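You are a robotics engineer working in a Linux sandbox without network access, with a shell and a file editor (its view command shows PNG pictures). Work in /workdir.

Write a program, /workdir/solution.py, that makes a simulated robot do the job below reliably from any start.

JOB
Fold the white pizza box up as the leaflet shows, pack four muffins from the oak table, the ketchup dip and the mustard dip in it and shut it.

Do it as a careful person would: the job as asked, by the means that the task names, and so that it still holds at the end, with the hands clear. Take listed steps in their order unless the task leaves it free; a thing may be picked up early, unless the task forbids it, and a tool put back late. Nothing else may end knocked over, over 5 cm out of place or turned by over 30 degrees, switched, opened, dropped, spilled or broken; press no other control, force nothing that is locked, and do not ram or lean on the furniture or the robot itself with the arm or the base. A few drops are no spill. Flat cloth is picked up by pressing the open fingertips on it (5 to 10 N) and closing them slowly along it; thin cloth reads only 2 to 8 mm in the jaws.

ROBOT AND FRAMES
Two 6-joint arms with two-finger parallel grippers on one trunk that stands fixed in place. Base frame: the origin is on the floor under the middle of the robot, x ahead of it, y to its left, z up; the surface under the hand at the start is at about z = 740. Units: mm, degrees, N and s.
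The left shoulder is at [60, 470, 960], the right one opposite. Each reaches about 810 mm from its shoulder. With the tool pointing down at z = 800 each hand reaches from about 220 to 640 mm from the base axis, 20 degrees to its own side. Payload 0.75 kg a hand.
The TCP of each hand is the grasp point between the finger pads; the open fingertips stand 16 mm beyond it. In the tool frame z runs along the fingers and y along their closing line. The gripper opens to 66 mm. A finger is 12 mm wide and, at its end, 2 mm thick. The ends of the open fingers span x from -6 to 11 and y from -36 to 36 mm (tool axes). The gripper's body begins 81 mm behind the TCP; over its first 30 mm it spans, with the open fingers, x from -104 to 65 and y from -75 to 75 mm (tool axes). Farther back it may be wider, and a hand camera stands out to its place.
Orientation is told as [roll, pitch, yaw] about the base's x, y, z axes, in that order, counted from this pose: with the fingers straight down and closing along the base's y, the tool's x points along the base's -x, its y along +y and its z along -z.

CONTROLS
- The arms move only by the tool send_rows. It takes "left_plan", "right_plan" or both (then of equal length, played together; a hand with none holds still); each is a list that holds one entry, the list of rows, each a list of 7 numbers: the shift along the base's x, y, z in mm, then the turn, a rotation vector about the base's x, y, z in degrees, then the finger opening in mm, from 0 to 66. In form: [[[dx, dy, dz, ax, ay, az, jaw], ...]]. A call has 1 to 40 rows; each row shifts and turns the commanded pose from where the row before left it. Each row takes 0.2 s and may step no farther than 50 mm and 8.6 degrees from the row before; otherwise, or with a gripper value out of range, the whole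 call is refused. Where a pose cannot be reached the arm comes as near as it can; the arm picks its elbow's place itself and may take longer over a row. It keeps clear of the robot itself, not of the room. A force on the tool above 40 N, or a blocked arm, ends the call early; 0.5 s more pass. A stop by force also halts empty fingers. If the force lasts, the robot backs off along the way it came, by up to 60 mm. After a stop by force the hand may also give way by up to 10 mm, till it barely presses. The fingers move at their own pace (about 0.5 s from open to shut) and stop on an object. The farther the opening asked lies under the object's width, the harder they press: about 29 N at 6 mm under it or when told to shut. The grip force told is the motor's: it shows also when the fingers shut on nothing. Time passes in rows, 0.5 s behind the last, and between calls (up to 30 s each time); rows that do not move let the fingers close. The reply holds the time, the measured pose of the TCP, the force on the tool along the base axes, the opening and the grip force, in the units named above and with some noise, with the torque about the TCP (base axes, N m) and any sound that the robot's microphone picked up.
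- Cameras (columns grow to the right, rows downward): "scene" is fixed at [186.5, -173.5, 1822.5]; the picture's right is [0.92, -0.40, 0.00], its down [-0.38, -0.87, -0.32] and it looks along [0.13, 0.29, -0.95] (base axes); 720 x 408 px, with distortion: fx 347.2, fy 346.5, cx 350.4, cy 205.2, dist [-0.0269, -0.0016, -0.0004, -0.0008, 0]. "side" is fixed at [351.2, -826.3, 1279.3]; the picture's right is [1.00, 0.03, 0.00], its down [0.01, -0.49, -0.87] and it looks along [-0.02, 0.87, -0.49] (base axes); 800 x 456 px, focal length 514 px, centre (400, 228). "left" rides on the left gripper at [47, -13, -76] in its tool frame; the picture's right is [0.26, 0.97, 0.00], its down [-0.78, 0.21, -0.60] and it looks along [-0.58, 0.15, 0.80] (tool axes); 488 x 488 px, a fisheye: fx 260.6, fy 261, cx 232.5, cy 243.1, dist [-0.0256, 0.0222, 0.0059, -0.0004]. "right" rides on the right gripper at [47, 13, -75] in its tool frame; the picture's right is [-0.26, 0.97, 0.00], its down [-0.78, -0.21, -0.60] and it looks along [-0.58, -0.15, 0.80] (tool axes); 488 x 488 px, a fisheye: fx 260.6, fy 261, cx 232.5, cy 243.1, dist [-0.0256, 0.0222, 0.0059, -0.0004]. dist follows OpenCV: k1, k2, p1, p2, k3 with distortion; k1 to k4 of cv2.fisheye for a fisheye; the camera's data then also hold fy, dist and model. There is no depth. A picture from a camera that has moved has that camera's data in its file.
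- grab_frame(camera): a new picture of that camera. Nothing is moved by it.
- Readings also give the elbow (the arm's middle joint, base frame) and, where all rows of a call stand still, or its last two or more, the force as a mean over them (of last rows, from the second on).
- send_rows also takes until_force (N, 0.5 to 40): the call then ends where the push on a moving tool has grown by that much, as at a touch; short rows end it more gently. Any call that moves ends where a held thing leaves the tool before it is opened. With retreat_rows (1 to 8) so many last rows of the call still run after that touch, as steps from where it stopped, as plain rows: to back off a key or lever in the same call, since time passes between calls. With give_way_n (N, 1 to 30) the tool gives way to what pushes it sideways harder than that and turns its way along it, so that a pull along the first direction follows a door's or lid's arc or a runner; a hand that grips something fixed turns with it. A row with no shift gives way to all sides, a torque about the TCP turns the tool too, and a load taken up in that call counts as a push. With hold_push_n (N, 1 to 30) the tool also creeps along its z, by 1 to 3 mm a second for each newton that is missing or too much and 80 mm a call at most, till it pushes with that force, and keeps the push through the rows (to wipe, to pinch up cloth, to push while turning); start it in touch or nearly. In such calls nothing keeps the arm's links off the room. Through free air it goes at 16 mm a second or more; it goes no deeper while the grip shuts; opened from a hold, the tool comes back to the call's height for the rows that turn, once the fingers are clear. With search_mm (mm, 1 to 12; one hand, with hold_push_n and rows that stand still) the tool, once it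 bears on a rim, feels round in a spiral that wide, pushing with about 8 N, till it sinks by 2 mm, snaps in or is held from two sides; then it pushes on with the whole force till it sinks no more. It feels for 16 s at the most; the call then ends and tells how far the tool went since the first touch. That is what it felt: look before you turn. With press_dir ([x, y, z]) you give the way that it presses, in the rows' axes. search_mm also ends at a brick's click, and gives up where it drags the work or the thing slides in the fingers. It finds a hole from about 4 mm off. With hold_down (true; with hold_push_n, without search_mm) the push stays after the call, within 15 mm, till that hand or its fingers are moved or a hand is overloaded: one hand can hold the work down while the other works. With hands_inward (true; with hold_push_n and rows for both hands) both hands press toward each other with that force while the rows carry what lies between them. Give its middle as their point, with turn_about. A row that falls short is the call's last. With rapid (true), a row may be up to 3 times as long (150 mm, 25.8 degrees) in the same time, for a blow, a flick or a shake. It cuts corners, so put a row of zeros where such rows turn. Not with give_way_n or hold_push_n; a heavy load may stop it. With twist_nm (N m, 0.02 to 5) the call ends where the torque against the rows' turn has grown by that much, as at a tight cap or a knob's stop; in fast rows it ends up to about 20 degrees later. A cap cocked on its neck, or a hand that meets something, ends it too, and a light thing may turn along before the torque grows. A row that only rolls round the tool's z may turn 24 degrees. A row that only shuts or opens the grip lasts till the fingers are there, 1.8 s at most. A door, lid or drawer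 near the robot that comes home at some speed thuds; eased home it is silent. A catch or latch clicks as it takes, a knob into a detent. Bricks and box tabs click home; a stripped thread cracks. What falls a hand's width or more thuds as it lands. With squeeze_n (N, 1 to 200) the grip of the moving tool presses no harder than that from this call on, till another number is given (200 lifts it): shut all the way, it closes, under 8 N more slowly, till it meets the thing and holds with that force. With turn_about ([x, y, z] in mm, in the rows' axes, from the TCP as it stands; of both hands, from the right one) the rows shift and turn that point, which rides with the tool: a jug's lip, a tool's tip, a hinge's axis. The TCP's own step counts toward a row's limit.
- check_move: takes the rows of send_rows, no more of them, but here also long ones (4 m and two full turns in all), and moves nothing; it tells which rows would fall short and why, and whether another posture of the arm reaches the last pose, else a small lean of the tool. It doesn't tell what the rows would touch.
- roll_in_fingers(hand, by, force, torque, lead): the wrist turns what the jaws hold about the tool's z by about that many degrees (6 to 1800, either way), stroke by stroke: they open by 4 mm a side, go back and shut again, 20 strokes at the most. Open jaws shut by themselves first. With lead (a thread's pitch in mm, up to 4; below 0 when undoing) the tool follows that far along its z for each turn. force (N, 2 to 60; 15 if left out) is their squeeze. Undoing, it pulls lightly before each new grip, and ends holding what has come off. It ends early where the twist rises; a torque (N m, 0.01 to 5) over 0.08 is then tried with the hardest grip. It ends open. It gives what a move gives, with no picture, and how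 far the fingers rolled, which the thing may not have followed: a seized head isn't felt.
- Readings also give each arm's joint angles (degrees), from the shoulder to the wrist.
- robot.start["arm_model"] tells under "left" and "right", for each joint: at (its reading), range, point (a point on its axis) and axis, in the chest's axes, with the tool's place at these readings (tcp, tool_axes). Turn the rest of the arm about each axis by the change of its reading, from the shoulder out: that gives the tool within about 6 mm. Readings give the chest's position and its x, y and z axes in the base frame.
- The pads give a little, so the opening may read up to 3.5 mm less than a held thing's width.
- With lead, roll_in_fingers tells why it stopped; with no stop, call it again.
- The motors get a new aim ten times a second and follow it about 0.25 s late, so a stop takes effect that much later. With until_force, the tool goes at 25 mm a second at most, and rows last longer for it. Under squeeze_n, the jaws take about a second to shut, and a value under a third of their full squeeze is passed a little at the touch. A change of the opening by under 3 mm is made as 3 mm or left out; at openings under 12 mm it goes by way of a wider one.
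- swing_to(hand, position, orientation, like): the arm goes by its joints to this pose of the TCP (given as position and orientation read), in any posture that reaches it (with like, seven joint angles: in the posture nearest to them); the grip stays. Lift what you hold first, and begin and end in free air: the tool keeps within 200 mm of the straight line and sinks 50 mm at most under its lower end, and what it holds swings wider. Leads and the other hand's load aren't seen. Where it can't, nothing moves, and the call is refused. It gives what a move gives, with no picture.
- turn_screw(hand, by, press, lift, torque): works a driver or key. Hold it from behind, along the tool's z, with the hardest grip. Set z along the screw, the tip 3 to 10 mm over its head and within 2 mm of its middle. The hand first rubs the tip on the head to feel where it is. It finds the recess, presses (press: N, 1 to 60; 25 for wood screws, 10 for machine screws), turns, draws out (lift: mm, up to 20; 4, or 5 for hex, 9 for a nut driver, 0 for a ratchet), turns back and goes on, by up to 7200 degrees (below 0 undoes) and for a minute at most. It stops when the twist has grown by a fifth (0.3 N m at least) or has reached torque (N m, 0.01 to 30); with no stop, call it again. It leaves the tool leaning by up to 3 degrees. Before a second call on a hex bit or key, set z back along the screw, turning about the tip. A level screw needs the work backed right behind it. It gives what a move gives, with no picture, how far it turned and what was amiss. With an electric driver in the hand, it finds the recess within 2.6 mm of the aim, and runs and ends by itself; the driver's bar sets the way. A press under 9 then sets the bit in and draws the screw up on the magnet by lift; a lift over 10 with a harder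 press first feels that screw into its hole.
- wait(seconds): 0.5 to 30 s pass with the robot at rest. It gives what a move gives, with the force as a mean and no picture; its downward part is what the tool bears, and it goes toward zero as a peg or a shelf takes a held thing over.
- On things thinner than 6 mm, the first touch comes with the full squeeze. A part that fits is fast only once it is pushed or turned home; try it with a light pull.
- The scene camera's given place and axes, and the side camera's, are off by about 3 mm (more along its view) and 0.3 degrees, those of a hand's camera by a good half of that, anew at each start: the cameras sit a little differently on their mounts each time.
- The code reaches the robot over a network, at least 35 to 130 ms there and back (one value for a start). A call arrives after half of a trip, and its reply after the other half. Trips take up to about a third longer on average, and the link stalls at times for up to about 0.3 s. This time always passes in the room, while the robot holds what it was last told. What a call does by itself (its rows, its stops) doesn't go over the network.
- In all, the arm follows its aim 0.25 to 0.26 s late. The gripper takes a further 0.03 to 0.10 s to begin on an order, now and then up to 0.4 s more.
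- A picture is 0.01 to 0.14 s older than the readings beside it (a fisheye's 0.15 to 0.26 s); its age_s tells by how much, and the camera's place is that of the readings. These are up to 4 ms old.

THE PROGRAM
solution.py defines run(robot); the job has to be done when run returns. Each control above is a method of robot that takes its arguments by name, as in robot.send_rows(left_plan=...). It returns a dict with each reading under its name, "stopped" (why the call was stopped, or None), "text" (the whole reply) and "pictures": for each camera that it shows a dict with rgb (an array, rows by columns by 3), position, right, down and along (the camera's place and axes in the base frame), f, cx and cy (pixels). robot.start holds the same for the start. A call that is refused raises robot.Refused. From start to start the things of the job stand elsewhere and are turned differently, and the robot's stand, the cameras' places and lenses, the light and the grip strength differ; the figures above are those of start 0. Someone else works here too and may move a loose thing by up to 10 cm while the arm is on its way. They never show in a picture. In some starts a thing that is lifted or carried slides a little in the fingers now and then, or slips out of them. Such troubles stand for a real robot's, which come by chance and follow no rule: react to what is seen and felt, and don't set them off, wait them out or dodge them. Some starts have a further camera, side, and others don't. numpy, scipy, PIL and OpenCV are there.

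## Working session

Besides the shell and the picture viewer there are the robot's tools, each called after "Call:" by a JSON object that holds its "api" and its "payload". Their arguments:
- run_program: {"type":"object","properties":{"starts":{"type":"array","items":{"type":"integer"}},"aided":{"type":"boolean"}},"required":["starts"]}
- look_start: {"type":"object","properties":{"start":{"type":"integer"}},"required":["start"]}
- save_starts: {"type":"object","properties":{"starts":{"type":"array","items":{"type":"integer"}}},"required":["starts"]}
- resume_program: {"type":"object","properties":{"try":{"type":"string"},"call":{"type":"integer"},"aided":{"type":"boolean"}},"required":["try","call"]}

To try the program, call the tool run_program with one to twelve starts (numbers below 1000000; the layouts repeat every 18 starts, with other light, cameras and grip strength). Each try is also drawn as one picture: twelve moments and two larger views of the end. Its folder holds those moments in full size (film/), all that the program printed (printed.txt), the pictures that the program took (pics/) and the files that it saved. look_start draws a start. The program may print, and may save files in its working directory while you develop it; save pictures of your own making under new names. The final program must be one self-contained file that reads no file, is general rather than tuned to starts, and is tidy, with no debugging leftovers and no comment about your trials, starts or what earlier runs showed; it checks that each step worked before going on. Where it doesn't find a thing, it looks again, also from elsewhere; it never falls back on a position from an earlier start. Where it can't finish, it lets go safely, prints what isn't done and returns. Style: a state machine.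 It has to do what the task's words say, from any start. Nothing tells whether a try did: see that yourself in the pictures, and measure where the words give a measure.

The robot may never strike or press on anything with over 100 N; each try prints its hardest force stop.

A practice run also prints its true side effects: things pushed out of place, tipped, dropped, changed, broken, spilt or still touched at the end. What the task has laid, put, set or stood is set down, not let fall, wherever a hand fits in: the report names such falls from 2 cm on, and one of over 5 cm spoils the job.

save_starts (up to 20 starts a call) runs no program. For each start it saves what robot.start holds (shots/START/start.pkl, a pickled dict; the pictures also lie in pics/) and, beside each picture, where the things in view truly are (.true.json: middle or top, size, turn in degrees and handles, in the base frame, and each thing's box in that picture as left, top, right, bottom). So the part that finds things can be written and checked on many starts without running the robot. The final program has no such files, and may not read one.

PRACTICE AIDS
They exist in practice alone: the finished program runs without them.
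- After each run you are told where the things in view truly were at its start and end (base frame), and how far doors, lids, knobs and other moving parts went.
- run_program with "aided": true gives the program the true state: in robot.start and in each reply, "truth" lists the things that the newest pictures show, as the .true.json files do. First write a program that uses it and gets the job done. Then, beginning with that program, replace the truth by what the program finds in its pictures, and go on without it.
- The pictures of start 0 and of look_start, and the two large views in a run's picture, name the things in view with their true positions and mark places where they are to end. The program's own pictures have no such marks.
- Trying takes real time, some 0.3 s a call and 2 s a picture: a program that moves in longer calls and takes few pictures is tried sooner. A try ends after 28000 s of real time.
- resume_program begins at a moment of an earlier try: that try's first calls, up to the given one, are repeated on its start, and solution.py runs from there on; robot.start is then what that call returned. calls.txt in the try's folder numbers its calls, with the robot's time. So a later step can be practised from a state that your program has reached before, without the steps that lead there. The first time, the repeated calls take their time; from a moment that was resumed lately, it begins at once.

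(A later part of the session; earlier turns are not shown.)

```bash
cd /workdir && sed -n 860,1270p solution.py
```

```text
def resting(arm, x, y, lean=27, jaw=50):
    """Both open fingertips on the flat card, the hand leaning back to its own side."""
    return Key(vec(x, y, 1.2 + 5.5 * sind(lean)), tool(leaning(90 * arm.sign, lean), X, -arm.sign * Y), jaw)


def prodding(y, z, lean, push=(0, 0), jaw=0):
    """The right hand's fingertips in the box's middle plane, pointing toward the front wall."""
    return Key(vec(0, y, z), tool(leaning(90, lean), vec(0, cosd(lean), sind(lean)), -X), jaw, vec(0, *push))


def pegging(y, z, push=(0, 0)):
    """The left hand's open fingertips side by side, reaching in low over the front wall."""
    return Key(vec(0, y, z), tool(leaning(-90, 60), X, UP), 50, vec(0, *push))


def on_flap(rise, angle, force=0):
    """Those fingertips on the flap, bent to this angle, of a lid that stands `rise` degrees open."""
    hinge, R = vec(-96.6, 55.3) + rz(rise)[:2, :2] @ (183.4, 0), rz(rise - angle)[:2, :2]
    return pegging(*(hinge + R @ (33, 3.5)), R @ (0, -force))


def front_pad(y, z, tilt, jaw, inward=0.0, upward=0.0):
    """The left hand's jaws across the front wall's crease, with the outer fingertip at y and z."""
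    out = Y * cosd(tilt) - UP * sind(tilt)
    return Key(vec(0, y, z + TOUCH) - out * jaw / 2, tool(leaning(-90, tilt), out, -X), jaw, vec(0, -inward, upward))


def inner_pad(y, z, tilt, jaw, inward=0.0, upward=0.0):
    """The same, with the inner fingertip there."""
    return front_pad(y + jaw * cosd(tilt), z - jaw * sind(tilt), tilt, jaw, inward, upward)


def on_wall(z, jaw=0, tilt=0):
    """The left hand's jaws about the front wall, with the box tipped forward by `tilt`."""
    R, pivot = rx(-tilt), vec(0, 98, -CARD)
    return Key(pivot + R @ (vec(0, WALL, z) - pivot), R @ tool(-UP, Y, -X), jaw)


def under_lid(angle, radius):
    """The right hand's shut fingertips under the lid, at that angle and distance from the back crease."""
    return prodding(-96.6 - radius * cosd(angle), radius * sind(angle) - 1.5, 68)


def cupping(rise, force=0, jaw=66, way=None):
    """One right fingertip behind the back wall and one `way` up the lid, which stands `rise` degrees open."""
    lean = np.clip(rise + 5, 50, 68)
    if way is None:
        way = min((jaw * cosd(lean) - 2 + 2.5 * sind(rise)) / cosd(rise), 60)
    p = vec(-96.6, 55.3) + rz(rise)[:2, :2] @ (way, 2.5) - vec(cosd(lean), sind(lean)) * jaw / 2
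    return prodding(*p, lean, (force * sind(rise), -force * cosd(rise)), jaw)


class Side:
    """A side wall (s = 1: the far one) as a hand that leans toward its own side works it at this y."""
    DEPTH = 57.3

    def __init__(self, s, y, lean):
        self.point, self.out, self.along, self.lean = vec(91.5 * s, y, 0), s * X, s * Y, lean

    def pad(self, r, z, tilt, jaw, inward=0.0, upward=0.0):
        """The low corner of the outer finger's pad r out from the crease and z above the card."""
        out, up = self.out * cosd(tilt) - UP * sind(tilt), UP * cosd(tilt) + self.out * sind(tilt)
        R = tool(-up * cosd(self.lean) - self.along * sind(self.lean), out, self.along)
        p = self.point + r * self.out + (z + TOUCH) * UP - out * jaw / 2 + up * 5.5 * sind(self.lean)
        return Key(p, R, jaw, upward * UP - inward * self.out)

    def landing(self, gap, z, inward=0.0, upward=0.0):
        """That pad upright, `gap` outside the flat wall's free edge."""
        return self.pad(self.DEPTH + gap, z, 5, 60, inward, upward)

    def lifting(self, angle, force):
        """That pad pressed against the wall's free edge, which it has raised to this angle."""
        c, s = cosd(angle), sind(angle)
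        return self.pad(self.DEPTH * c, self.DEPTH * s - 3, 5, 60, force * c + 3 * s, min(angle - 3, 3) * c - force * s)

    def sweeping(self, angle, force):
        """That pad behind the wall, which it holds at this angle."""
        slope = max(angle, 80)
        r = self.DEPTH * cosd(angle) + 1.5 * sind(angle) - 11 * cosd(slope)
        z = self.DEPTH * sind(angle) - 1.5 * cosd(angle) - 11 * sind(slope) - 1.5
        tilt, jaw = np.interp(angle, (15, 40), (5, 10)), np.interp(angle, (80, 100), (60, 30))
        return self.pad(r, max(z, -1.0), tilt, jaw, force * sind(slope), force * cosd(slope))


def pinching(name, angles, point, pointing, camera, lean=(0, 0, 0)):
    """Shut jaws on a panel; the point and the two directions are given on the flat blank."""
    R, t = Box((0, 0, 0), angles).frame_of(name)
    down = R @ pointing + lean
    down -= (down @ R[:, 2]) * R[:, 2]
    return Key(R @ vec(*point, -CARD / 2) + t - FLOOR * UP, tool(down, R[:, 2], R @ camera), 0)


# ------------------------------------------------------------------ the job

class State(Enum):
    CALIBRATE = "find the blank"
    SURVEY = "find the muffins and the dips"
    CLEAR = "make room for the blank"
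    ALIGN = "bring the blank within reach of both hands"
    FAR_SIDE = "fold up the far side"
    NEAR_SIDE = "fold up the near side"
    BACK_EARS = "fold in the back ears"
    FRONT_EARS = "fold in the front ears"
    FRONT = "fold up the front wall"
    ROLL = "roll the front wall over"
    TABS = "press the tabs into their slots"
    BACK = "fold up the back wall"
    WINGS = "fold in the lid's wings"
    FLAP = "fold in the lid's flap"
    PACK = "pack the muffins and the dips"
    SHUT = "shut the lid"
    RECOVER = "let go and find the box again"
    DONE = "done"


ORDER = list(State)
WORK = ORDER[ORDER.index(State.FAR_SIDE):ORDER.index(State.RECOVER)]
GOODS = Counter(muffin=4, ketchup=1, mustard=1)
SQUEEZE = {"muffin": 3, "ketchup": 7, "mustard": 7}
# Places in the box, the left hand's first and the right hand's last, with the most lean that each has room for.
SLOTS = [((54, 34), 35), ((0, 34), 25), ((-54, -34), 5), ((-54, 34), 5), ((0, -34), 25), ((54, -34), 35)]
# Calibration views: place over the blank, then the hand's veer, lean and roll.
LOOKOUTS = [((0, 0, 110), 0, 10, 0), ((50, 30, 70), 30, 35, 40), ((-50, 0, 80), -25, 35, -40),
            ((-30, -30, 110), 10, 15, -85), ((20, 0, 80), -10, 40, 0), ((30, 20, 100), 0, 15, 85)]
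SURVEY_POINTS = np.array([(380, 250), (520, 330), (250, 400), (380, 450), (380, 80), (260, 250)])
UPRIGHT = 83.5                                 # the least angle of a side at which the front wall rolls over its ear
TABLE_LOW, TABLE_HIGH = vec(170, -740), vec(820, 620)


class Job:
    """The state machine. Each state is a method that returns the next state, or raises Failed."""

    def __init__(self, robot):
        self.rig = Rig(robot)
        self.left, self.right = self.arms = self.rig.arms
        self.box = Box((400, 0, 0))
        self.stage = State.CALIBRATE
        self.table = self.goal = None
        self.items, self.packed = [], []
        self.failures = Counter()

    def run(self):
        state = State.CALIBRATE
        while state is not State.DONE:
            if state in WORK:
                self.stage = state
            try:
                state = getattr(self, state.name.lower())()
            except Failed as trouble:
                self.failures[state] += 1
                if self.failures[state] > (8 if state in (State.CLEAR, State.ALIGN, State.PACK) else 4):
                    return self.give_up(state, trouble)
                state = State.RECOVER
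        print("The box is folded, packed and shut.")

    def give_up(self, state, trouble):
        self.let_go()
        with suppress(Failed):
            self.park()
        undone = WORK[WORK.index(self.stage):] if self.stage in WORK else WORK
        print(f"Could not {state.value}: {trouble}. Not done: {', '.join(step.value for step in undone)}.")

    def reached(self, step):
        return self.stage in WORK[WORK.index(step):]

    # -- moving in the box's frame

    def world(self, key):
        return Key(self.box.place(key.p), self.box.axes @ key.R, key.jaw, self.box.axes @ key.push)

    def here(self, arm):
        p, R = arm.pose(arm.aim)
        return Key(self.box.local(p), self.box.axes.T @ R, arm.jaw)

    def go(self, arm, keys, speed, **options):
        self.go_both({arm: keys}, speed, **options)

    def go_both(self, paths, speed, **options):
        self.rig.move({arm: [self.world(key) for key in keys] for arm, keys in paths.items()}, speed, **options)

    def approach(self, arm, key, clear=90):
        """Bring an empty hand to a pose in free air, by way of a safe height."""
        here = self.here(arm)
        self.go(arm, [here, here.at(max(here.p[2], clear)), key.at(max(key.p[2], clear)), key], 150)
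        self.rig.swing(arm, self.world(key))

    def hold(self, arm, key, force=22):
        """From above, press the box down."""
        self.go(arm, [key.moved(6 * UP)], 150)
        self.go(arm, [key, key.pushing(-force * UP)], 20)

    def rise(self, arm, height=100):
        here = self.here(arm)
        self.go(arm, [here, here.at(max(here.p[2], height))], 120)

    def park(self):
        """Take both hands out of the scene camera's way."""
        for arm in self.arms:
            self.rig.swing(arm, Key(vec(300, -540 * arm.sign, 980), DOWN, arm.jaw))

    def let_go(self):
        """Set down what a hand carries, open the jaws and draw both hands back."""
        for arm in self.arms:
            with suppress(Failed):
                if arm.jaw == 0 and arm.width > 30:
                    self.go(arm, [self.here(arm).at(10)], 40, until_force=12)
            with suppress(Failed):
                here = self.here(arm)
                here = here.opened(min(arm.width + 20, 66))
                self.go(arm, [here, here, here], 50, squeeze_n=200)
                self.go(arm, [here.backed(90)], 80)
                self.rise(arm, 150)

    # -- looking

    def locate(self, *free, scan=()):
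        """Bring the box's pose, and the angles named in `free`, up to date. With `scan`, try these angles first."""
        self.rig.wait(0.5)
        views = [self.rig.look(arm) for arm in self.arms if not arm.push.any()] + [self.rig.look()]
        box = self.box.fit(views)
        if len(scan):
            box = box.scan(views, free, scan)
        box = box.fit(views, free, (8, 4, 2))
        borne_out = box.fits(views, 0.5) or any(box.fits([view], 0.75) for view in views)
        check(borne_out, "the box is not as it should be")
        self.box = box

    def find_box(self, turns, shapes=({},)):
        """With the hands away, search the table for the box: turned by these angles, in any of these shapes."""
        self.park()
        view = self.rig.look()
        boxes = [Box(self.box.pose, {**self.box.angles, **shape}).search(view, turns) for shape in shapes]
        box = max(boxes, key=lambda box: box.score([view]))
        check(box.fits([view], 0.4), "the box is not to be seen")
        self.box = box
        return view

    def off_goal(self, tolerance):
        return (np.abs(self.box.pose - self.goal) > tolerance).any()

    # -- getting ready

    def calibrate(self):
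        """Find the flat blank, and learn from pictures of it where the hands and the cameras truly are."""
        scene = self.find_box(np.arange(-180, 180, 3.0))
        self.box.pose[2] = (self.box.pose[2] + 180) % 360 - 180
        views = []
        for arm in self.arms:
            for (x, y, z), veer, lean, roll in LOOKOUTS:
                p = self.box.place((x, (60 if arm is self.left else -110) - y * arm.sign, z))
                heading = arm.heading(p)
                axes = [frame(leaning(heading + veer * arm.sign, lean + more), rz(heading) @ Y) @ rz(roll * arm.sign)
                        for more in (0, 10, 20, 30)]
                axes = [R for R in axes if arm.reaches(p, R)]
                with suppress(Failed):
                    check(axes, "the view is out of reach")
                    self.rig.move({arm: [Key(p, axes[0], 66)] * 3}, 150)
                    views.append(self.rig.look(arm))
            self.rig.move({arm: [Key(vec(300, -540 * arm.sign, 980), DOWN, 66)]}, 200)
        moved = self.box.search(self.rig.look(), np.arange(-45, 45, 3.0)).pose - self.box.pose
        check(np.abs(moved).max() < 3, "the blank has been moved")
        check(all(sum(view.arm is arm for view in views) > 3 for arm in self.arms), "the blank is out of reach")
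        self.box = calibrate(self.arms, views, self.box)
        shares = [np.divide(*np.add(self.box.match([view], 1.5), 1)) for view in views]
        check(np.sort(shares)[1] > 0.7, "the hands' pictures of the blank do not agree")
        fit_camera(scene, self.box, (15, 9, 6), 0.3, 4)
        self.rig.scene_pose = scene.R, scene.p
        return State.SURVEY

    def survey(self):
        """List the items on the table, and choose the place to work at."""
        self.park()
        scene = self.rig.look()
        self.items = []
        self.add_items(scene)
        for x, y in SURVEY_POINTS + self.failures[State.SURVEY] * vec(20, 25):
            for arm in {self.left if kind == "muffin" else self.right for kind in self.missing()}:
                p = vec(x, -y * arm.sign, 990)
                with suppress(Failed):
                    self.rig.swing(arm, Key(p, frame(leaning(arm.heading(p), 5), rz(arm.heading(p)) @ Y), arm.jaw))
                    self.add_items(self.rig.look(arm))
        check(not self.missing(), f"not found: {', '.join(self.missing().elements())}")
        self.table = Table(scene, self.box, self.items)
        if self.goal is None:
            self.goal = self.work_place()
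        in_place = self.reached(State.FRONT) and not self.off_goal((35, 25, 10))
        return self.stage if in_place or self.box.angles["back"] > 55 else State.CLEAR

    def missing(self):
        return GOODS - Counter(item.kind for item in self.items + self.packed)

    def add_items(self, view):
        """Add what this picture shows of the missing items, those nearest to the box first."""
        found = find_items(view, TABLE_LOW, TABLE_HIGH)
        for item in sorted(found, key=lambda item: np.hypot(*(item.point - self.box.pose[:2]))):
            in_box, listed = self.box.local(vec(*item.point, 0))[:2], self.items
            if self.stage is State.PACK and np.abs(in_box).max() < 85:
                item, listed = Item(item.kind, in_box), self.packed
            if self.missing()[item.kind] and apart(item.point, listed) > 35:
                listed.append(item)

    def work_place(self):
        """A pose for the blank with free table round it, at which the hand has room beside the robot's stand."""
        def awkwardness(box):
            beyond = self.table.room(box.place(EDGE_POINT[EDGE_POINT[:, 0] > 100])[:, :2]).min()
            before = self.table.room(box.place((-153, 0, 0))[:2])
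            return abs(box.pose[0] - 400) + 4 * max(0, 20 - beyond) + 2 * max(0, 12 - before)

        key = Side(-1, 0, 20).landing(9, -3)
        for box in sorted((Box((x, 10, 0)) for x in range(388, 420, 3)), key=awkwardness):
            if self.rig.allows(self.right, Key(box.place(key.p), key.R, key.jaw)):
                return box.pose
        raise Failed("there is no place to work at")

    def way(self, shares):
        """The box's poses at these shares of its way to the place of work, turning about the blank's middle."""
        start, end = (Box(pose).place((0, -84, 0))[:2] for pose in (self.box.pose, self.goal))
        for t in shares:
            heading = self.box.pose[2] + t * (self.goal[2] - self.box.pose[2])
            yield vec(*(start + t * (end - start) + rz(heading)[:2, :2] @ (0, 84)), heading)

    def leeway(self, points):
        """By how much items at these points stay clear of the blank's way and of the hands at work on it."""
        gaps = [Box(pose).gap(points) - 32 for pose in self.way(np.linspace(0, 1, 8))]
        return np.min(gaps + [Box(self.goal).gap(points) - 55], 0)

    def clear(self):
        """Set aside the items that are in the blank's way."""
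        for item in self.crowding():
            arm = self.hand_for(item)
            self.set_aside(arm, *self.pick(arm, item))
            self.rise(arm, 120)
        check(not self.crowding(), "there is no room on the table")
        return State.ALIGN

    def crowding(self):
        return [item for item in self.items if self.leeway([item.point])[0] < 0]

    def align(self):
        """Slide the box to the place of work."""
        for overshoot in (1.08, 1.25, 1.5, 1.7, 1.7, 1.7, 1.7):
            if self.reached(State.BACK):
                self.grip_wall()
                self.slide_to(self.goal)
                self.leave_wall()
                return self.stage
            keys = {arm: resting(arm, np.clip(315 - self.box.place((0, y, 0))[0], 0, 55), y, lean)
                    for arm, y, lean in ((self.left, 35, 18), (self.right, -200, 8))}
            for arm, key in keys.items():
                self.approach(arm, key.at(90))
            self.locate()
            if not self.off_goal((4, 6, 2)):
                return self.stage if self.stage in WORK else State.FAR_SIDE
            self.go_both({arm: [key.moved(6 * UP)] for arm, key in keys.items()}, 100)
            way, paths = [Box(pose) for pose in self.way(np.linspace(0, overshoot, 6))], {}
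            for arm, key in keys.items():
                start = way[0].place(key.p)
                along = unit(way[-1].place(key.p) - start + 1e-6)
                press = (17 - 6 * along @ rz(arm.heading(start)) @ X) * -UP    # a hand that reaches out digs in
                paths[arm] = [Key(box.place(key.p), box.axes @ key.R, key.jaw, press + 7 * along) for box in way]
            self.go_both({arm: [key, key.pushing(-12 * UP)] for arm, key in keys.items()}, 20)
            self.rig.move(paths, 40)
            self.box = Box(way[-1].pose, self.box.angles)
            self.go_both({arm: [key, key.at(90)] for arm, key in keys.items()}, 60)
            self.box.pose = self.goal.copy()
        raise Failed("the blank does not follow the hands")

    def recover(self):
        self.let_go()
        if self.stage is State.TABS:
            self.stage = State.ROLL
        if not self.rig.scene_pose:
            return State.CALIBRATE
        shapes = [{}]
        if self.reached(State.BACK):
            shapes += [dict(back=back, lid=0) for back in range(0, 50, 7)]
        if self.reached(State.SHUT):
            shapes += [dict(back=back, lid=lid) for back in (30, 45, 60, 75, 88) for lid in range(17, 93, 15)]
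        self.find_box(np.arange(-45, 45, 3.0), shapes)
        return State.SURVEY

    # -- folding

    def far_side(self):
        self.fold_side(1, self.left, Side(1, 55, 27), Side(1, 75, 30), 142.5, resting(self.right, -55, 35))
        return State.NEAR_SIDE

    def near_side(self):
        self.fold_side(-1, self.right, Side(-1, 0, 20), Side(-1, -70, 15), 148, resting(self.left, 35, 10))
        return State.BACK_EARS

    def fold_side(self, s, arm, lift, sweep, end, rest):
        """Start a side wall by the friction of a pad on its edge, then fold it far over so that it stays upright."""
        name, holder, again = ("side", s), self.other(arm), self.failures[self.stage]
        self.approach(arm, lift.landing(4, 90))
        self.approach(holder, rest.at(95))
        self.locate(name, scan=np.arange(0, 100, 4) if again else ())
        if self.box.angles[name] > UPRIGHT:
            return
        self.hold(holder, rest)

        def against_holder(keys, speed):
            pushes = [rest.pushing(-0.4 * key.push * (1, 1, 0) - 23 * UP) for key in keys]
            self.go_both({arm: keys, holder: pushes}, speed)

        if self.box.angles[name] < 8:
            self.go(arm, [lift.landing(4, 4)], 150)
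            self.go(arm, [lift.landing(4, -3), lift.landing(4, -3, 0, -4)], 15)
            against_holder([lift.landing(0, -3, 3, -4), lift.landing(0, -3, 17, -5)], 15)
            against_holder([lift.lifting(a, 17) for a in (1, 2, 4, 6, 8, 10, 12, 15, 18, 21, 25, 30, 35)], 30)
```

```bash
cd /workdir && sed -n 1270,1666p solution.py
```

```text
            against_holder([lift.lifting(a, 17) for a in (1, 2, 4, 6, 8, 10, 12, 15, 18, 21, 25, 30, 35)], 30)
            check(arm.grip > 3, "the side slipped off the finger")
            against_holder([lift.landing(-10, 25, 3), lift.landing(7, 21)], 40)
        start = max(10, self.box.angles[name] - 15)
        self.go(arm, [sweep.sweeping(start, 0).moved(8 * sweep.out)], 60)
        self.go(arm, [sweep.sweeping(a, 3) for a in (start, *steps(start, end, 5))]
                + [sweep.sweeping(end, 8 + again)], 50)
        self.rig.wait(20)
        self.go(arm, [sweep.sweeping(a, 0) for a in range(145, 90, -10)]
                + [sweep.pad(22, 50, 10, 50), sweep.pad(30, 90, 10, 50)], 80)
        self.rise(holder)
        self.box.angles.update({name: 87, ("ear", s, 1): -12, ("ear", s, -1): -12})
        self.locate(name, ("ear", s, 1), ("ear", s, -1), scan=np.arange(0, 104, 4))
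        check(self.box.angles[name] > UPRIGHT, "the side does not stay upright")

    def back_ears(self):
        self.fold_ears(-1, self.right, resting(self.left, 0, 130), vec(0.1, 0.2, 0))
        return State.FRONT_EARS

    def front_ears(self):
        self.fold_ears(1, self.left, resting(self.right, 0, -175, jaw=60), vec(0.1, 0, 0))
        return State.FRONT

    def fold_ears(self, t, arm, rest, lean):
        holder = self.other(arm)
        self.approach(holder, rest.at(100))
        self.approach(arm, resting(arm, 0, 150 * t, 10).at(120))
        self.locate()
        self.hold(holder, rest)
        for s in (-1, 1):
            def grip(angle):
                angles = {("side", s): 90 + 2 * (angle > 120), ("ear", s, t): angle}
                return pinching(("ear", s, t), angles, (128 * s, 136.3 * t), -s * X, s * t * Y, lean * (s > 0))

            if self.box.angles["ear", s, t] < 80:
                self.bend(arm, ("ear", s, t), grip, 149, 89, 20)
        self.rise(holder)

    def bend(self, arm, name, grip, most, rest, seconds, clear=90):
        """Pinch a panel, fold it past its place and hold it there till the crease has set."""
        start = self.box.angles[name]
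        self.approach(arm, grip(start).opened(60).backed(65), clear)
        self.go(arm, [grip(start).opened(60)], 120)
        self.go(arm, [grip(start).opened(jaw) for jaw in (20, 6, 0, 0, 0)], 50)
        check(0.8 < arm.width < 4.5, "the fingers missed the card")
        self.go(arm, [grip(a) for a in (*steps(start, most, 10), most)], 80)
        self.rig.wait(seconds)
        check(0.8 < arm.width < 4.5, "the card slipped out of the fingers")
        self.go(arm, [grip(a) for a in steps(most, rest, 10)]
                + [grip(rest).opened(15), grip(rest).opened(30), grip(rest).opened(30).backed(65)], 80)
        self.box.angles[name] = rest

    def other(self, arm):
        return self.right if arm is self.left else self.left

    def pin(self, ready, *free, scan=()):
        """Bring the left hand to the pose `ready`, and pin the box's bottom with the right one, if it does not yet."""
        self.approach(self.left, ready)
        if not self.right.push.any():
            key = Key(vec(0, -65, 2), tool(leaning(90, 35), Y, -X), 0)
            self.approach(self.right, key.at(100))
            self.locate(*free, scan=scan)
            self.hold(self.right, key)

    def front(self):
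        """Start the front wall by friction on its free edge, then get behind it and push it upright."""
        arm, depth = self.left, 119.3
        self.pin(front_pad(223, 100, 5, 60), "front", scan=np.arange(0, 64, 2) if self.failures[self.stage] else ())
        if self.box.angles["front"] > 35:
            return State.ROLL
        self.go(arm, [front_pad(223, 4, 5, 60)], 100)
        self.go(arm, [front_pad(223, -3, 5, 60), front_pad(223, -3, 5, 60, 0, -4)], 15)
        self.go(arm, [front_pad(216, -3, 5, 60, 3, -4), front_pad(216, -3, 5, 60, 10, -5)], 15)
        self.go(arm, [front_pad(96.6 + depth * cosd(a), depth * sind(a) - 3, 5, 60,
                                10, min(2 * a - 3, 1) - 10 * sind(a))
                      for a in (0.5, 1, 2, 3, 5, 7, 9, 12, 15, 18)], 30)
        check(arm.grip > 1.5, "the front wall slipped off the finger")
        self.go(arm, [front_pad(y, z, tilt, 66, force) for y, z, tilt, force in (
            (205, 38, 20, 4), (195, 40, 35, 2), (180, 40, 40, 1), (160, 40, 40, 1),
            (140, 42, 35, 1), (120, 45, 25, 2), (105, 45, 12, 3), (98, 45, 5, 3))], 40)
        self.go(arm, [front_pad(130, 45, 25, 66), front_pad(180, 55, 30, 66), inner_pad(200, 85, 30, 55)], 80)
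        self.box.angles["front"] = 42
        return State.ROLL

    def roll(self):
        """Push the wall's upper part over the ears and down inside, and pinch it against the wall."""
        arm = self.left
        straight, creased = [(a, 0, 0) for a in range(0, 64, 2)], [(a, 34, 66) for a in range(38, 58, 2)]
        self.pin(inner_pad(200, 100, 30, 40))
        self.locate("front", "rim", "inner", scan=straight + creased + [(90, 90, 90)])
        if self.box.angles["front"] > 75:
            self.approach(arm, on_wall(90, 24))
            return State.TABS
        check(self.box.angles["front"] > 30, "the front wall has not risen")
        self.rig.clicks = 0
        if self.box.angles["inner"] > 40:
            self.go(arm, [front_pad(y, z, tilt, 66, force) for y, z, tilt, force in (
                (200, 36, 50, 0), (150, 36, 50, 0), (130, 42, 45, 1), (110, 44, 38, 1), (99, 44, 30, 2))], 50)
        else:
            R, t = self.box.frame_of("inner")
            _, out, up = self.box.local(R @ (0, 215.9, 0) + t)
            self.go(arm, [inner_pad(out + 15, up - 17, 28, 40)], 80)
            self.go(arm, [inner_pad(y, z, 28, jaw, force) for y, z, jaw, force in (
                (out - 8, up - 17, 40, 1), (155, 78, 50, 1), (125, 92, 55, 1), (99, 98, 55, 2))], 50)
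            self.go(arm, [inner_pad(94 - 42 * sind(a) + 3 * cosd(a), 58 + 42 * cosd(a) + 2 * sind(a), 28, 55,
                                    3 * cosd(a), -5 * sind(a)) for a in (15, 30, 45, 60, 72)], 40)
        self.box.angles.update(front=48, rim=34, inner=66)
        self.go(arm, [inner_pad(y, z, tilt, jaw, 0, -force) for y, z, tilt, jaw, force in (
            (60, 66, 28, 46, 5), (60, 58, 25, 44, 5), (60, 48, 20, 42, 5),
            (61, 36, 12, 39, 5), (61, 20, 3, 38, 3), (61, 3, 0, 38, 1))], 15)
        self.go(arm, [inner_pad(y, 3, 0, jaw) for y, jaw in ((70, 28), (80, 16), (88.5, 6), (93, 0), (93, 0))], 10)
        check(6.5 < arm.width < 11, "the front wall is not doubled")
        self.go(arm, [on_wall(4, 24)] * 2, 10)
        return State.TABS

    def tabs(self):
        """Drag the inner wall down till its tabs stand in the slots, then press it home from above."""
        arm = self.left
        self.go(arm, [on_wall(14, 24)], 30)
        self.rig.swing(arm, self.world(on_wall(14, 24)))
        self.go(arm, [on_wall(14)] * 6, 10, squeeze_n=17)
        check(6.5 < arm.width < 12, "the front wall is not doubled")
        for z, force in ((14, 8), (12, 14), (10, 14), (8, 14), (6, 14), (6, 0)):
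            self.go(arm, [on_wall(z).pushing(-force * UP)], 10)
        self.go(arm, [on_wall(6, 24)] * 2, 10, squeeze_n=200)
        top = Key(vec(0, 91, 58), tool(-UP, X, Y), 60)
        self.approach(arm, top.at(95))
        self.hold(arm, top, 18)
        self.rise(arm)
        check(self.rig.clicks >= 2, "the tabs have not clicked home")
        self.box.angles.update(front=90, rim=90, inner=90)
        for s in (1, -1):
            if self.box.angles["side", s] > 88.5:
                self.ease_out(s)
            self.box.angles["side", s] = 89
        self.rise(self.right)
        return State.BACK

    def ease_out(self, s):
        """Nudge a side wall outward from within: if it leaned inward, the lid's wing would land on its edge."""
        key = resting(self.left, 50 * s, 40, 10).at(48)
        self.approach(self.left, key.at(90))
        self.go(self.left, [key, key.moved(14 * s * X), key.moved(14 * s * X), key, key.at(100)], 30)

    def grip_wall(self, *free, scan=()):
        """Take the box by its front wall with the left hand, if that does not hold it yet."""
        if not self.left.push.any():
            self.approach(self.left, on_wall(90, 34))
            self.locate(*free, scan=scan)
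            self.go(self.left, [on_wall(25, 34)], 100)
            self.go(self.left, [on_wall(25)] * 5 + [on_wall(25).pushing(-6 * UP)], 50)
        check(6.5 < self.left.width < 11, "the left hand has no hold of the front wall")

    def slide_to(self, pose):
        self.box = Box(pose, self.box.angles)
        self.go(self.left, [on_wall(25), on_wall(25), on_wall(25).pushing(-6 * UP)], 50)

    def leave_wall(self):
        self.go(self.left, [on_wall(25), on_wall(25, 30), on_wall(25, 30), on_wall(90, 30)], 100)

    def back(self):
        """Tip the box to get under the lid, then push the back wall upright and hold it there."""
        arm = self.right
        self.approach(arm, prodding(-420, 90, 68), 110)
        self.grip_wall("back", scan=np.arange(0, 50, 1.5) if self.failures[self.stage] else ())
        if self.box.angles["back"] < 24:
            self.go(self.left, [on_wall(25, 0, tilt) for tilt in range(0, 21, 2)], 30)
            self.go(arm, [prodding(-335, 95, 68)], 60)
            self.go(self.left, [on_wall(25, 0, tilt) for tilt in range(18, -1, -2)]
                    + [on_wall(25).pushing(-6 * UP)], 30)
            self.go(arm, [under_lid(a, r) for a, r in ((30, 260), (40, 260), (50, 260), (60, 256))], 80)
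            self.go(arm, [prodding(-195, 205, 68), prodding(-170, 160, 66), prodding(-150, 115, 62)], 60)
            self.go(arm, [prodding(y, z, lean, (force, 0)) for y, z, lean, force in (
                (-128, 75, 58, 1), (-112, 52, 55, 2), (-99, 45, 50, 6))], 40)
            self.rig.wait(20)
            self.go(arm, [prodding(*key) for key in (
                (-99, 45, 50), (-120, 42, 60), (-150, 45, 66), (-230, 70, 68), (-330, 110, 68), (-420, 130, 60))], 60)
        self.approach(arm, prodding(-420, 230, 50, jaw=60))
        self.box.angles.update(back=35, lid=-1)
        self.locate("back", scan=np.arange(0, 60, 1.5))
        check(self.box.angles["back"] > 24, "the back wall has not taken a fold")
        return State.WINGS

    def wings(self):
        for s in (1, -1):
            def grip(angle):
                angles = {**self.box.angles, ("wing", s): angle}
                return pinching(("wing", s), angles, (125.8 * s, -299.4), vec(-s * sind(25), cosd(25), 0), s * X)

            if self.box.angles["wing", s] < 80:
                self.approach(self.right, prodding(-420, 230, 50, jaw=60), 200)
                self.grip_wall("back")
                self.slide_to((385, 20, -6 * s))
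                self.locate("back")
                self.bend(self.right, ("wing", s), grip, 150, 88, 20, 200)
                self.box.angles["flap"] = -13
        return State.FLAP

    def flap(self):
        def grip(angle):
            back = np.interp(angle, (0, 90), (rest, 15))
            return pinching("flap", {**self.box.angles, "back": back, "flap": angle}, (0, -362.8), Y, -X)

        self.approach(self.right, prodding(-420, 230, 50, jaw=60), 200)
        self.grip_wall("back")
        self.slide_to((380, 20, 3))
        self.locate("back")
        rest = self.box.angles["back"]
        self.bend(self.right, "flap", grip, 125, 73, 8, 200)
        self.box.angles["back"] = 20
        self.leave_wall()
        return State.PACK

    # -- packing

    def hand_for(self, item):
        return self.left if item.point[1] > self.goal[1] else self.right

    def gripping(self, point, ground, heading, lean):
        """The key with open jaws about an item at this point; all but the result is in the base frame."""
        R = frame(leaning(heading, lean), rz(heading) @ Y)
        return Key(self.box.local(vec(*point, ground + 19) + 10 * R[:, 2]), self.box.axes.T @ R, 66)

    def grasp(self, arm, item):
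        """The heading and the lean for taking an item: as upright as the reach allows, clear of its neighbours."""
        options = []
        for lean in range(0, 55, 5):
            for veer in (0, 30, -30, 60, -60, 90, -90):
                heading = arm.heading(item.point) + veer
                key = self.world(self.gripping(item.point, TABLE, heading, lean))
                if arm.reaches(key.p + self.headroom(arm) * UP, key.R):
                    fingers = item.point + np.outer((40, -40), key.R[:2, 1])
                    room = apart(fingers, [other for other in self.items if other is not item]).min()
                    to_wall = self.box.gap(fingers).min() if self.reached(State.BACK_EARS) else np.inf
                    cost = abs(lean - 5) + abs(veer) / 30 + 2 * max(0, 42 - room) + max(0, 25 - to_wall)
                    options.append((cost, heading, lean, key))
        for _, heading, lean, key in sorted(options, key=lambda option: option[0]):
            if self.rig.allows(arm, key):
                return heading, lean
        raise Failed(f"the {item.kind} is out of reach")

    def headroom(self, arm):
        """The height at which a hand passes over the box on its side."""
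        return 80 if arm is self.left else max(80, np.concatenate(self.box.corners())[:, 2].max() - FLOOR + 35)

    def spot(self, arm, kind, point, reach, ground=TABLE):
        """Find an item near a point, if need be from higher up and from either side, out of a lamp's glare."""
        here = self.here(arm)
        high, aside = here.at(self.headroom(arm) + 50), 70 * here.R[:, 1]
        for way in ([], [high], [high, high.moved(aside)], [high, high.moved(-aside)]):
            if all(arm.reaches(*self.world(key)[:2]) for key in way):
                self.go(arm, way, 100)
                self.rig.wait(0.5)
                found = find_items(self.rig.look(arm), point - reach, point + reach, ground)
                self.go(arm, [here, *way][-2::-1], 100)
                found = [new for new in found if new.kind == kind and apart(new.point, self.items) > 30]
                if apart(point, found) < reach:
                    return min(found, key=lambda new: apart(point, [new]))
        raise Failed(f"the {kind} is not where it should be")

    def pick(self, arm, item):
        """Find an item again from right above and take it. Returns it and the hand's lean."""
        clear = self.headroom(arm)
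        for _ in range(4):
            heading, lean = self.grasp(arm, item)
            self.approach(arm, self.gripping(item.point, TABLE, heading, lean).moved(45 * UP), clear)
            self.items = [other for other in self.items if other is not item]
            was, item = item, self.spot(arm, item.kind, item.point, 120)
            self.items.append(item)
            if np.hypot(*(item.point - was.point)) < 10:
                break
            clear = 50
        key = self.gripping(item.point, TABLE, heading, lean)
        self.go(arm, [key.moved(40 * UP), key], 60)
        self.go(arm, [key.opened(0)] * 4, 60, squeeze_n=SQUEEZE[item.kind])
        check(30 < arm.width < 54, f"the fingers missed the {item.kind}")
        self.items.pop()
        return item, lean

    def put(self, arm, item, way, key, ground):
        """Carry an item along these keys, set it down and see that it stands there. Returns where."""
        self.go(arm, [k.opened(0) for k in (*way, key.at(45))], 120, carrying=True)
        self.go(arm, [key.opened(0)] * 2, 40, carrying=True)
        self.go(arm, [key.opened(57)] * 3, 40, squeeze_n=200)
        self.go(arm, [key.opened(57).at(70), key.at(80), key.at(80)], 80)
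        return self.spot(arm, item.kind, self.world(key).p[:2], 20, ground).point

    def set_aside(self, arm, item, lean):
        """Set the item in this hand on the nearest free spot of the table that is handy for packing."""
        spots = np.mgrid[270:700:10, -640:560:10].reshape(2, -1).T.astype(float)
        reach = np.hypot(*(spots - arm.shoulder[:2]).T)
        crowding = 20 * np.maximum(0, 85 - apart(spots, self.items)) + 50 * np.maximum(0, 15 - self.leeway(spots))
        order = (apart(spots, [item]) + crowding + 5 * np.maximum(0, reach - 535)).argsort()
        for spot in spots[order][((reach > 260) & (self.table.room(spots) > 45))[order]]:
            key = self.gripping(spot, TABLE, arm.heading(spot), lean)
            if all(arm.reaches(*self.world(k)[:2]) for k in (key, key.at(80))):
                point = self.put(arm, item, [self.here(arm).at(50), key.at(50)], key, TABLE)
                return self.items.append(Item(item.kind, point))
        raise Failed("there is no room on the table")

    def pack(self):
        """Pack the items one by one, those that need the most reach first."""
        def urgency(item):
            arm = self.hand_for(item)
            return arm is self.right, np.hypot(*(item.point - arm.shoulder[:2]))

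        for _ in range(16):
            if not self.items:
                return State.SHUT
            self.stow(max(self.items, key=urgency))
        raise Failed("the items cannot be brought within easy reach")

    def stow(self, item):
        """Set an item in a free place of the box or, if the hand has to lean too far for that, nearer by."""
        arm = self.hand_for(item)
        self.approach(self.other(arm), self.aside(self.other(arm)), self.headroom(self.other(arm)))
        self.locate("back", scan=np.arange(8, 40, 2))
        slot, most = max(SLOTS[::-arm.sign], key=lambda slot: min(apart(vec(*slot[0]), self.packed), 45))
        check(apart(vec(*slot), self.packed) > 35, "there is no room left in the box")
        item, lean = self.pick(arm, item)
        if lean > most:
            return self.set_aside(arm, item, lean)
        key = self.gripping(self.box.place((*slot, 0))[:2], FLOOR, self.box.pose[2], lean)
        high = self.headroom(arm)
        over = [key.at(high).moved(-200 * Y), key.at(110).moved(-50 * Y)] if arm is self.right else []
        point = self.put(arm, item, [self.here(arm).at(high), *over, key.at(80)], key, FLOOR)
        self.packed.append(Item(item.kind, self.box.local(vec(*point, 0))[:2]))
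        self.go(arm, [key.at(80), *over[::-1]], 120)

    def aside(self, arm):
        """Where a hand waits, looking at the box, while the other one packs."""
        return resting(arm, 0, 240, 0).at(130) if arm is self.left else prodding(-420, 230, 50, jaw=60)

    # -- shutting

    def shut(self):
        if not (self.failures[State.SHUT] and self.is_shut()):
            self.close_lid()
            check(self.is_shut(), "the lid does not stay shut")
        self.park()
        return State.DONE

    def is_shut(self):
        """Whether the lid lies level, as it does only with its wings and its flap inside."""
        self.approach(self.left, pegging(230, 110))
        self.rig.wait(0.5)
        views = self.rig.look(self.left), self.rig.look()
        likeness, lid = max((Box(self.box.pose, dict(back=88, lid=lid)).likeness(views), lid) for lid in range(60, 100))
        return likeness > 0.8 and lid > 89

    def close_lid(self):
        """Raise the lid and bring it down with the right hand while the left one tucks the flap in."""
        left, right = self.arms
        self.approach(right, self.aside(right), self.headroom(right))
        self.approach(left, pegging(150, 110))
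        self.locate("back", "lid")
        self.hold(left, pegging(90, 63), 15)
        self.go(right, [prodding(-380, 100, 68)], 120)
        self.go(right, [under_lid(a, r) for a, r in (
            (26, 215), (35, 215), (45, 215), (55, 212), (65, 205), (75, 180), (85, 140))], 80)
        self.go(right, [cupping(90, 0, 0, 65), cupping(85, 0, 50, 58), cupping(63, 2)], 50)
        self.go(right, [cupping(rise, 3) for rise in (55, 45, 35, 29, 25)], 30)
        if right.lag() > 8:
            self.go(right, [cupping(63), cupping(85, 0, 50, 58)], 50)
            raise Failed("a wing has caught on a side wall")
        self.go(left, [pegging(90, 63), pegging(90, 70), pegging(170, 80)], 80)
        self.box.angles.update(back=90, lid=60)
        self.tuck_flap()
        self.go_both({left: [pegging(77, 92, (-3, 0)), pegging(81, 76, (-3, 0)), pegging(84, 66, (-2, 0))],
                      right: [cupping(rise, 4) for rise in (16, 10, 5)]}, 20)
        self.go(left, [pegging(110, 75), pegging(110, 110), pegging(72, 110)], 60)
        self.go_both({left: [pegging(72, 80), pegging(74, 63, (0, -3)), pegging(74, 63, (0, -8))],
                      right: [cupping(3, 3), cupping(0, 2), cupping(0, 2)]}, 20)
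        self.rig.wait(10)
        self.go(right, [cupping(0), cupping(0).moved(vec(0, -60, 60))], 60)
        self.go(left, [pegging(74, 63), pegging(100, 130), pegging(230, 110)], 60)
        self.box.angles.update(back=88, lid=92, flap=87)

    def tuck_flap(self):
        """Bend the flap in under the half-shut lid, anew if the lid sinks meanwhile."""
        def lid_rise():
            self.locate("lid", scan=np.arange(44, 82, 1.5))
            return 90 - self.box.angles["lid"]

        rise = lid_rise()
        for _ in range(3):
            check(rise > 14, "the lid has come down before its flap")
            self.go(self.left, [on_flap(rise, 55).moved(30 * Y), on_flap(rise, 55)], 80)
            self.go(self.left, [on_flap(rise, angle, 2) for angle in (73, 86, 98, 110)] + [on_flap(rise, 112)], 30)
            was, rise = rise, lid_rise()
            if rise > was - 5:
                return
        raise Failed("the flap does not bend in")


def run(robot):
    Job(robot).run()
```

```bash
cd /workdir && cat lg.sh; ls runs | tail -30
```

```text
#!/bin/bash
# lg.sh RUN [regex to keep] : brief log of a run
cd /workdir; for d in runs/$1*; do echo "## $d"; grep -E "${2:-^==|!!|STOP|>>|fit|packed|goal|END|UNTIL}" $d/log.txt | grep -v "stops so far" | cut -c1-${W:-170}; grep -v '^$' $d/printed.txt | tail -${P:-3} | cut -c1-250; done
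087_start36008
088_start180000
088_start180019
088_start180038
088_start180057
088_start180076
088_start180095
088_start180114
088_start180133
088_start180152
088_start180171
088_start180190
088_start180209
089_start180133
090_start180133
091_start180133
092_start180133
092_start180209
093_start126305
093_start152026
093_start161788
093_start192367
093_start221888
093_start434769
093_start437220
093_start479739
093_start601158
093_start685453
093_start870836
093_start947381
```

```bash
cd /workdir && for s in 870836 126305 437220 192367; do d=runs/093_start$s; echo "## $d"; ls $d | tr '\n' ' '; echo; cat $d/printed.txt | tail -5; grep -n -i -E "stop|force" $d/calls.txt | head -5; done; sed -n 60,110p runs/093_start870836/calls.txt | cut -c1-200
```

```text
## runs/093_start870836
calls.txt film film.png pics printed.txt solution.py 
The box is folded, packed and shut.
## runs/093_start126305
calls.txt film film.png pics printed.txt solution.py 
The box is folded, packed and shut.
## runs/093_start437220
calls.txt film film.png pics printed.txt solution.py 
The box is folded, packed and shut.
## runs/093_start192367
calls.txt film film.png pics printed.txt solution.py 
The box is folded, packed and shut.
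60 105.5 s grab_frame
61 107.4 s send_rows
62 109.0 s send_rows
63 112.2 s send_rows
64 115.6 s send_rows
65 117.1 s send_rows
66 117.9 s swing_to
67 119.3 s send_rows
68 120.2 s swing_to
69 121.3 s wait
70 121.4 s grab_frame
71 121.5 s grab_frame
72 121.7 s grab_frame
73 123.5 s send_rows
74 125.2 s send_rows
75 127.5 s send_rows
76 130.7 s send_rows
77 132.1 s send_rows
78 133.0 s swing_to
79 134.4 s send_rows
80 135.3 s swing_to
81 136.4 s wait
82 136.5 s grab_frame
83 136.6 s grab_frame
84 136.8 s grab_frame
85 138.6 s send_rows
86 140.2 s send_rows
87 142.2 s send_rows
88 145.3 s send_rows
89 146.7 s send_rows
90 147.5 s swing_to
91 148.9 s send_rows
92 149.8 s swing_to
93 150.9 s wait
94 151.0 s grab_frame
95 151.2 s grab_frame
96 151.3 s grab_frame
97 153.1 s send_rows
98 154.8 s send_rows
99 156.6 s send_rows
100 158.0 s send_rows
101 159.8 s send_rows
102 161.3 s send_rows
103 162.7 s send_rows
104 164.5 s send_rows
105 165.9 s send_rows
106 167.9 s swing_to
107 169.7 s swing_to
108 169.8 s grab_frame
109 170.8 s swing_to
110 171.6 s swing_to
```

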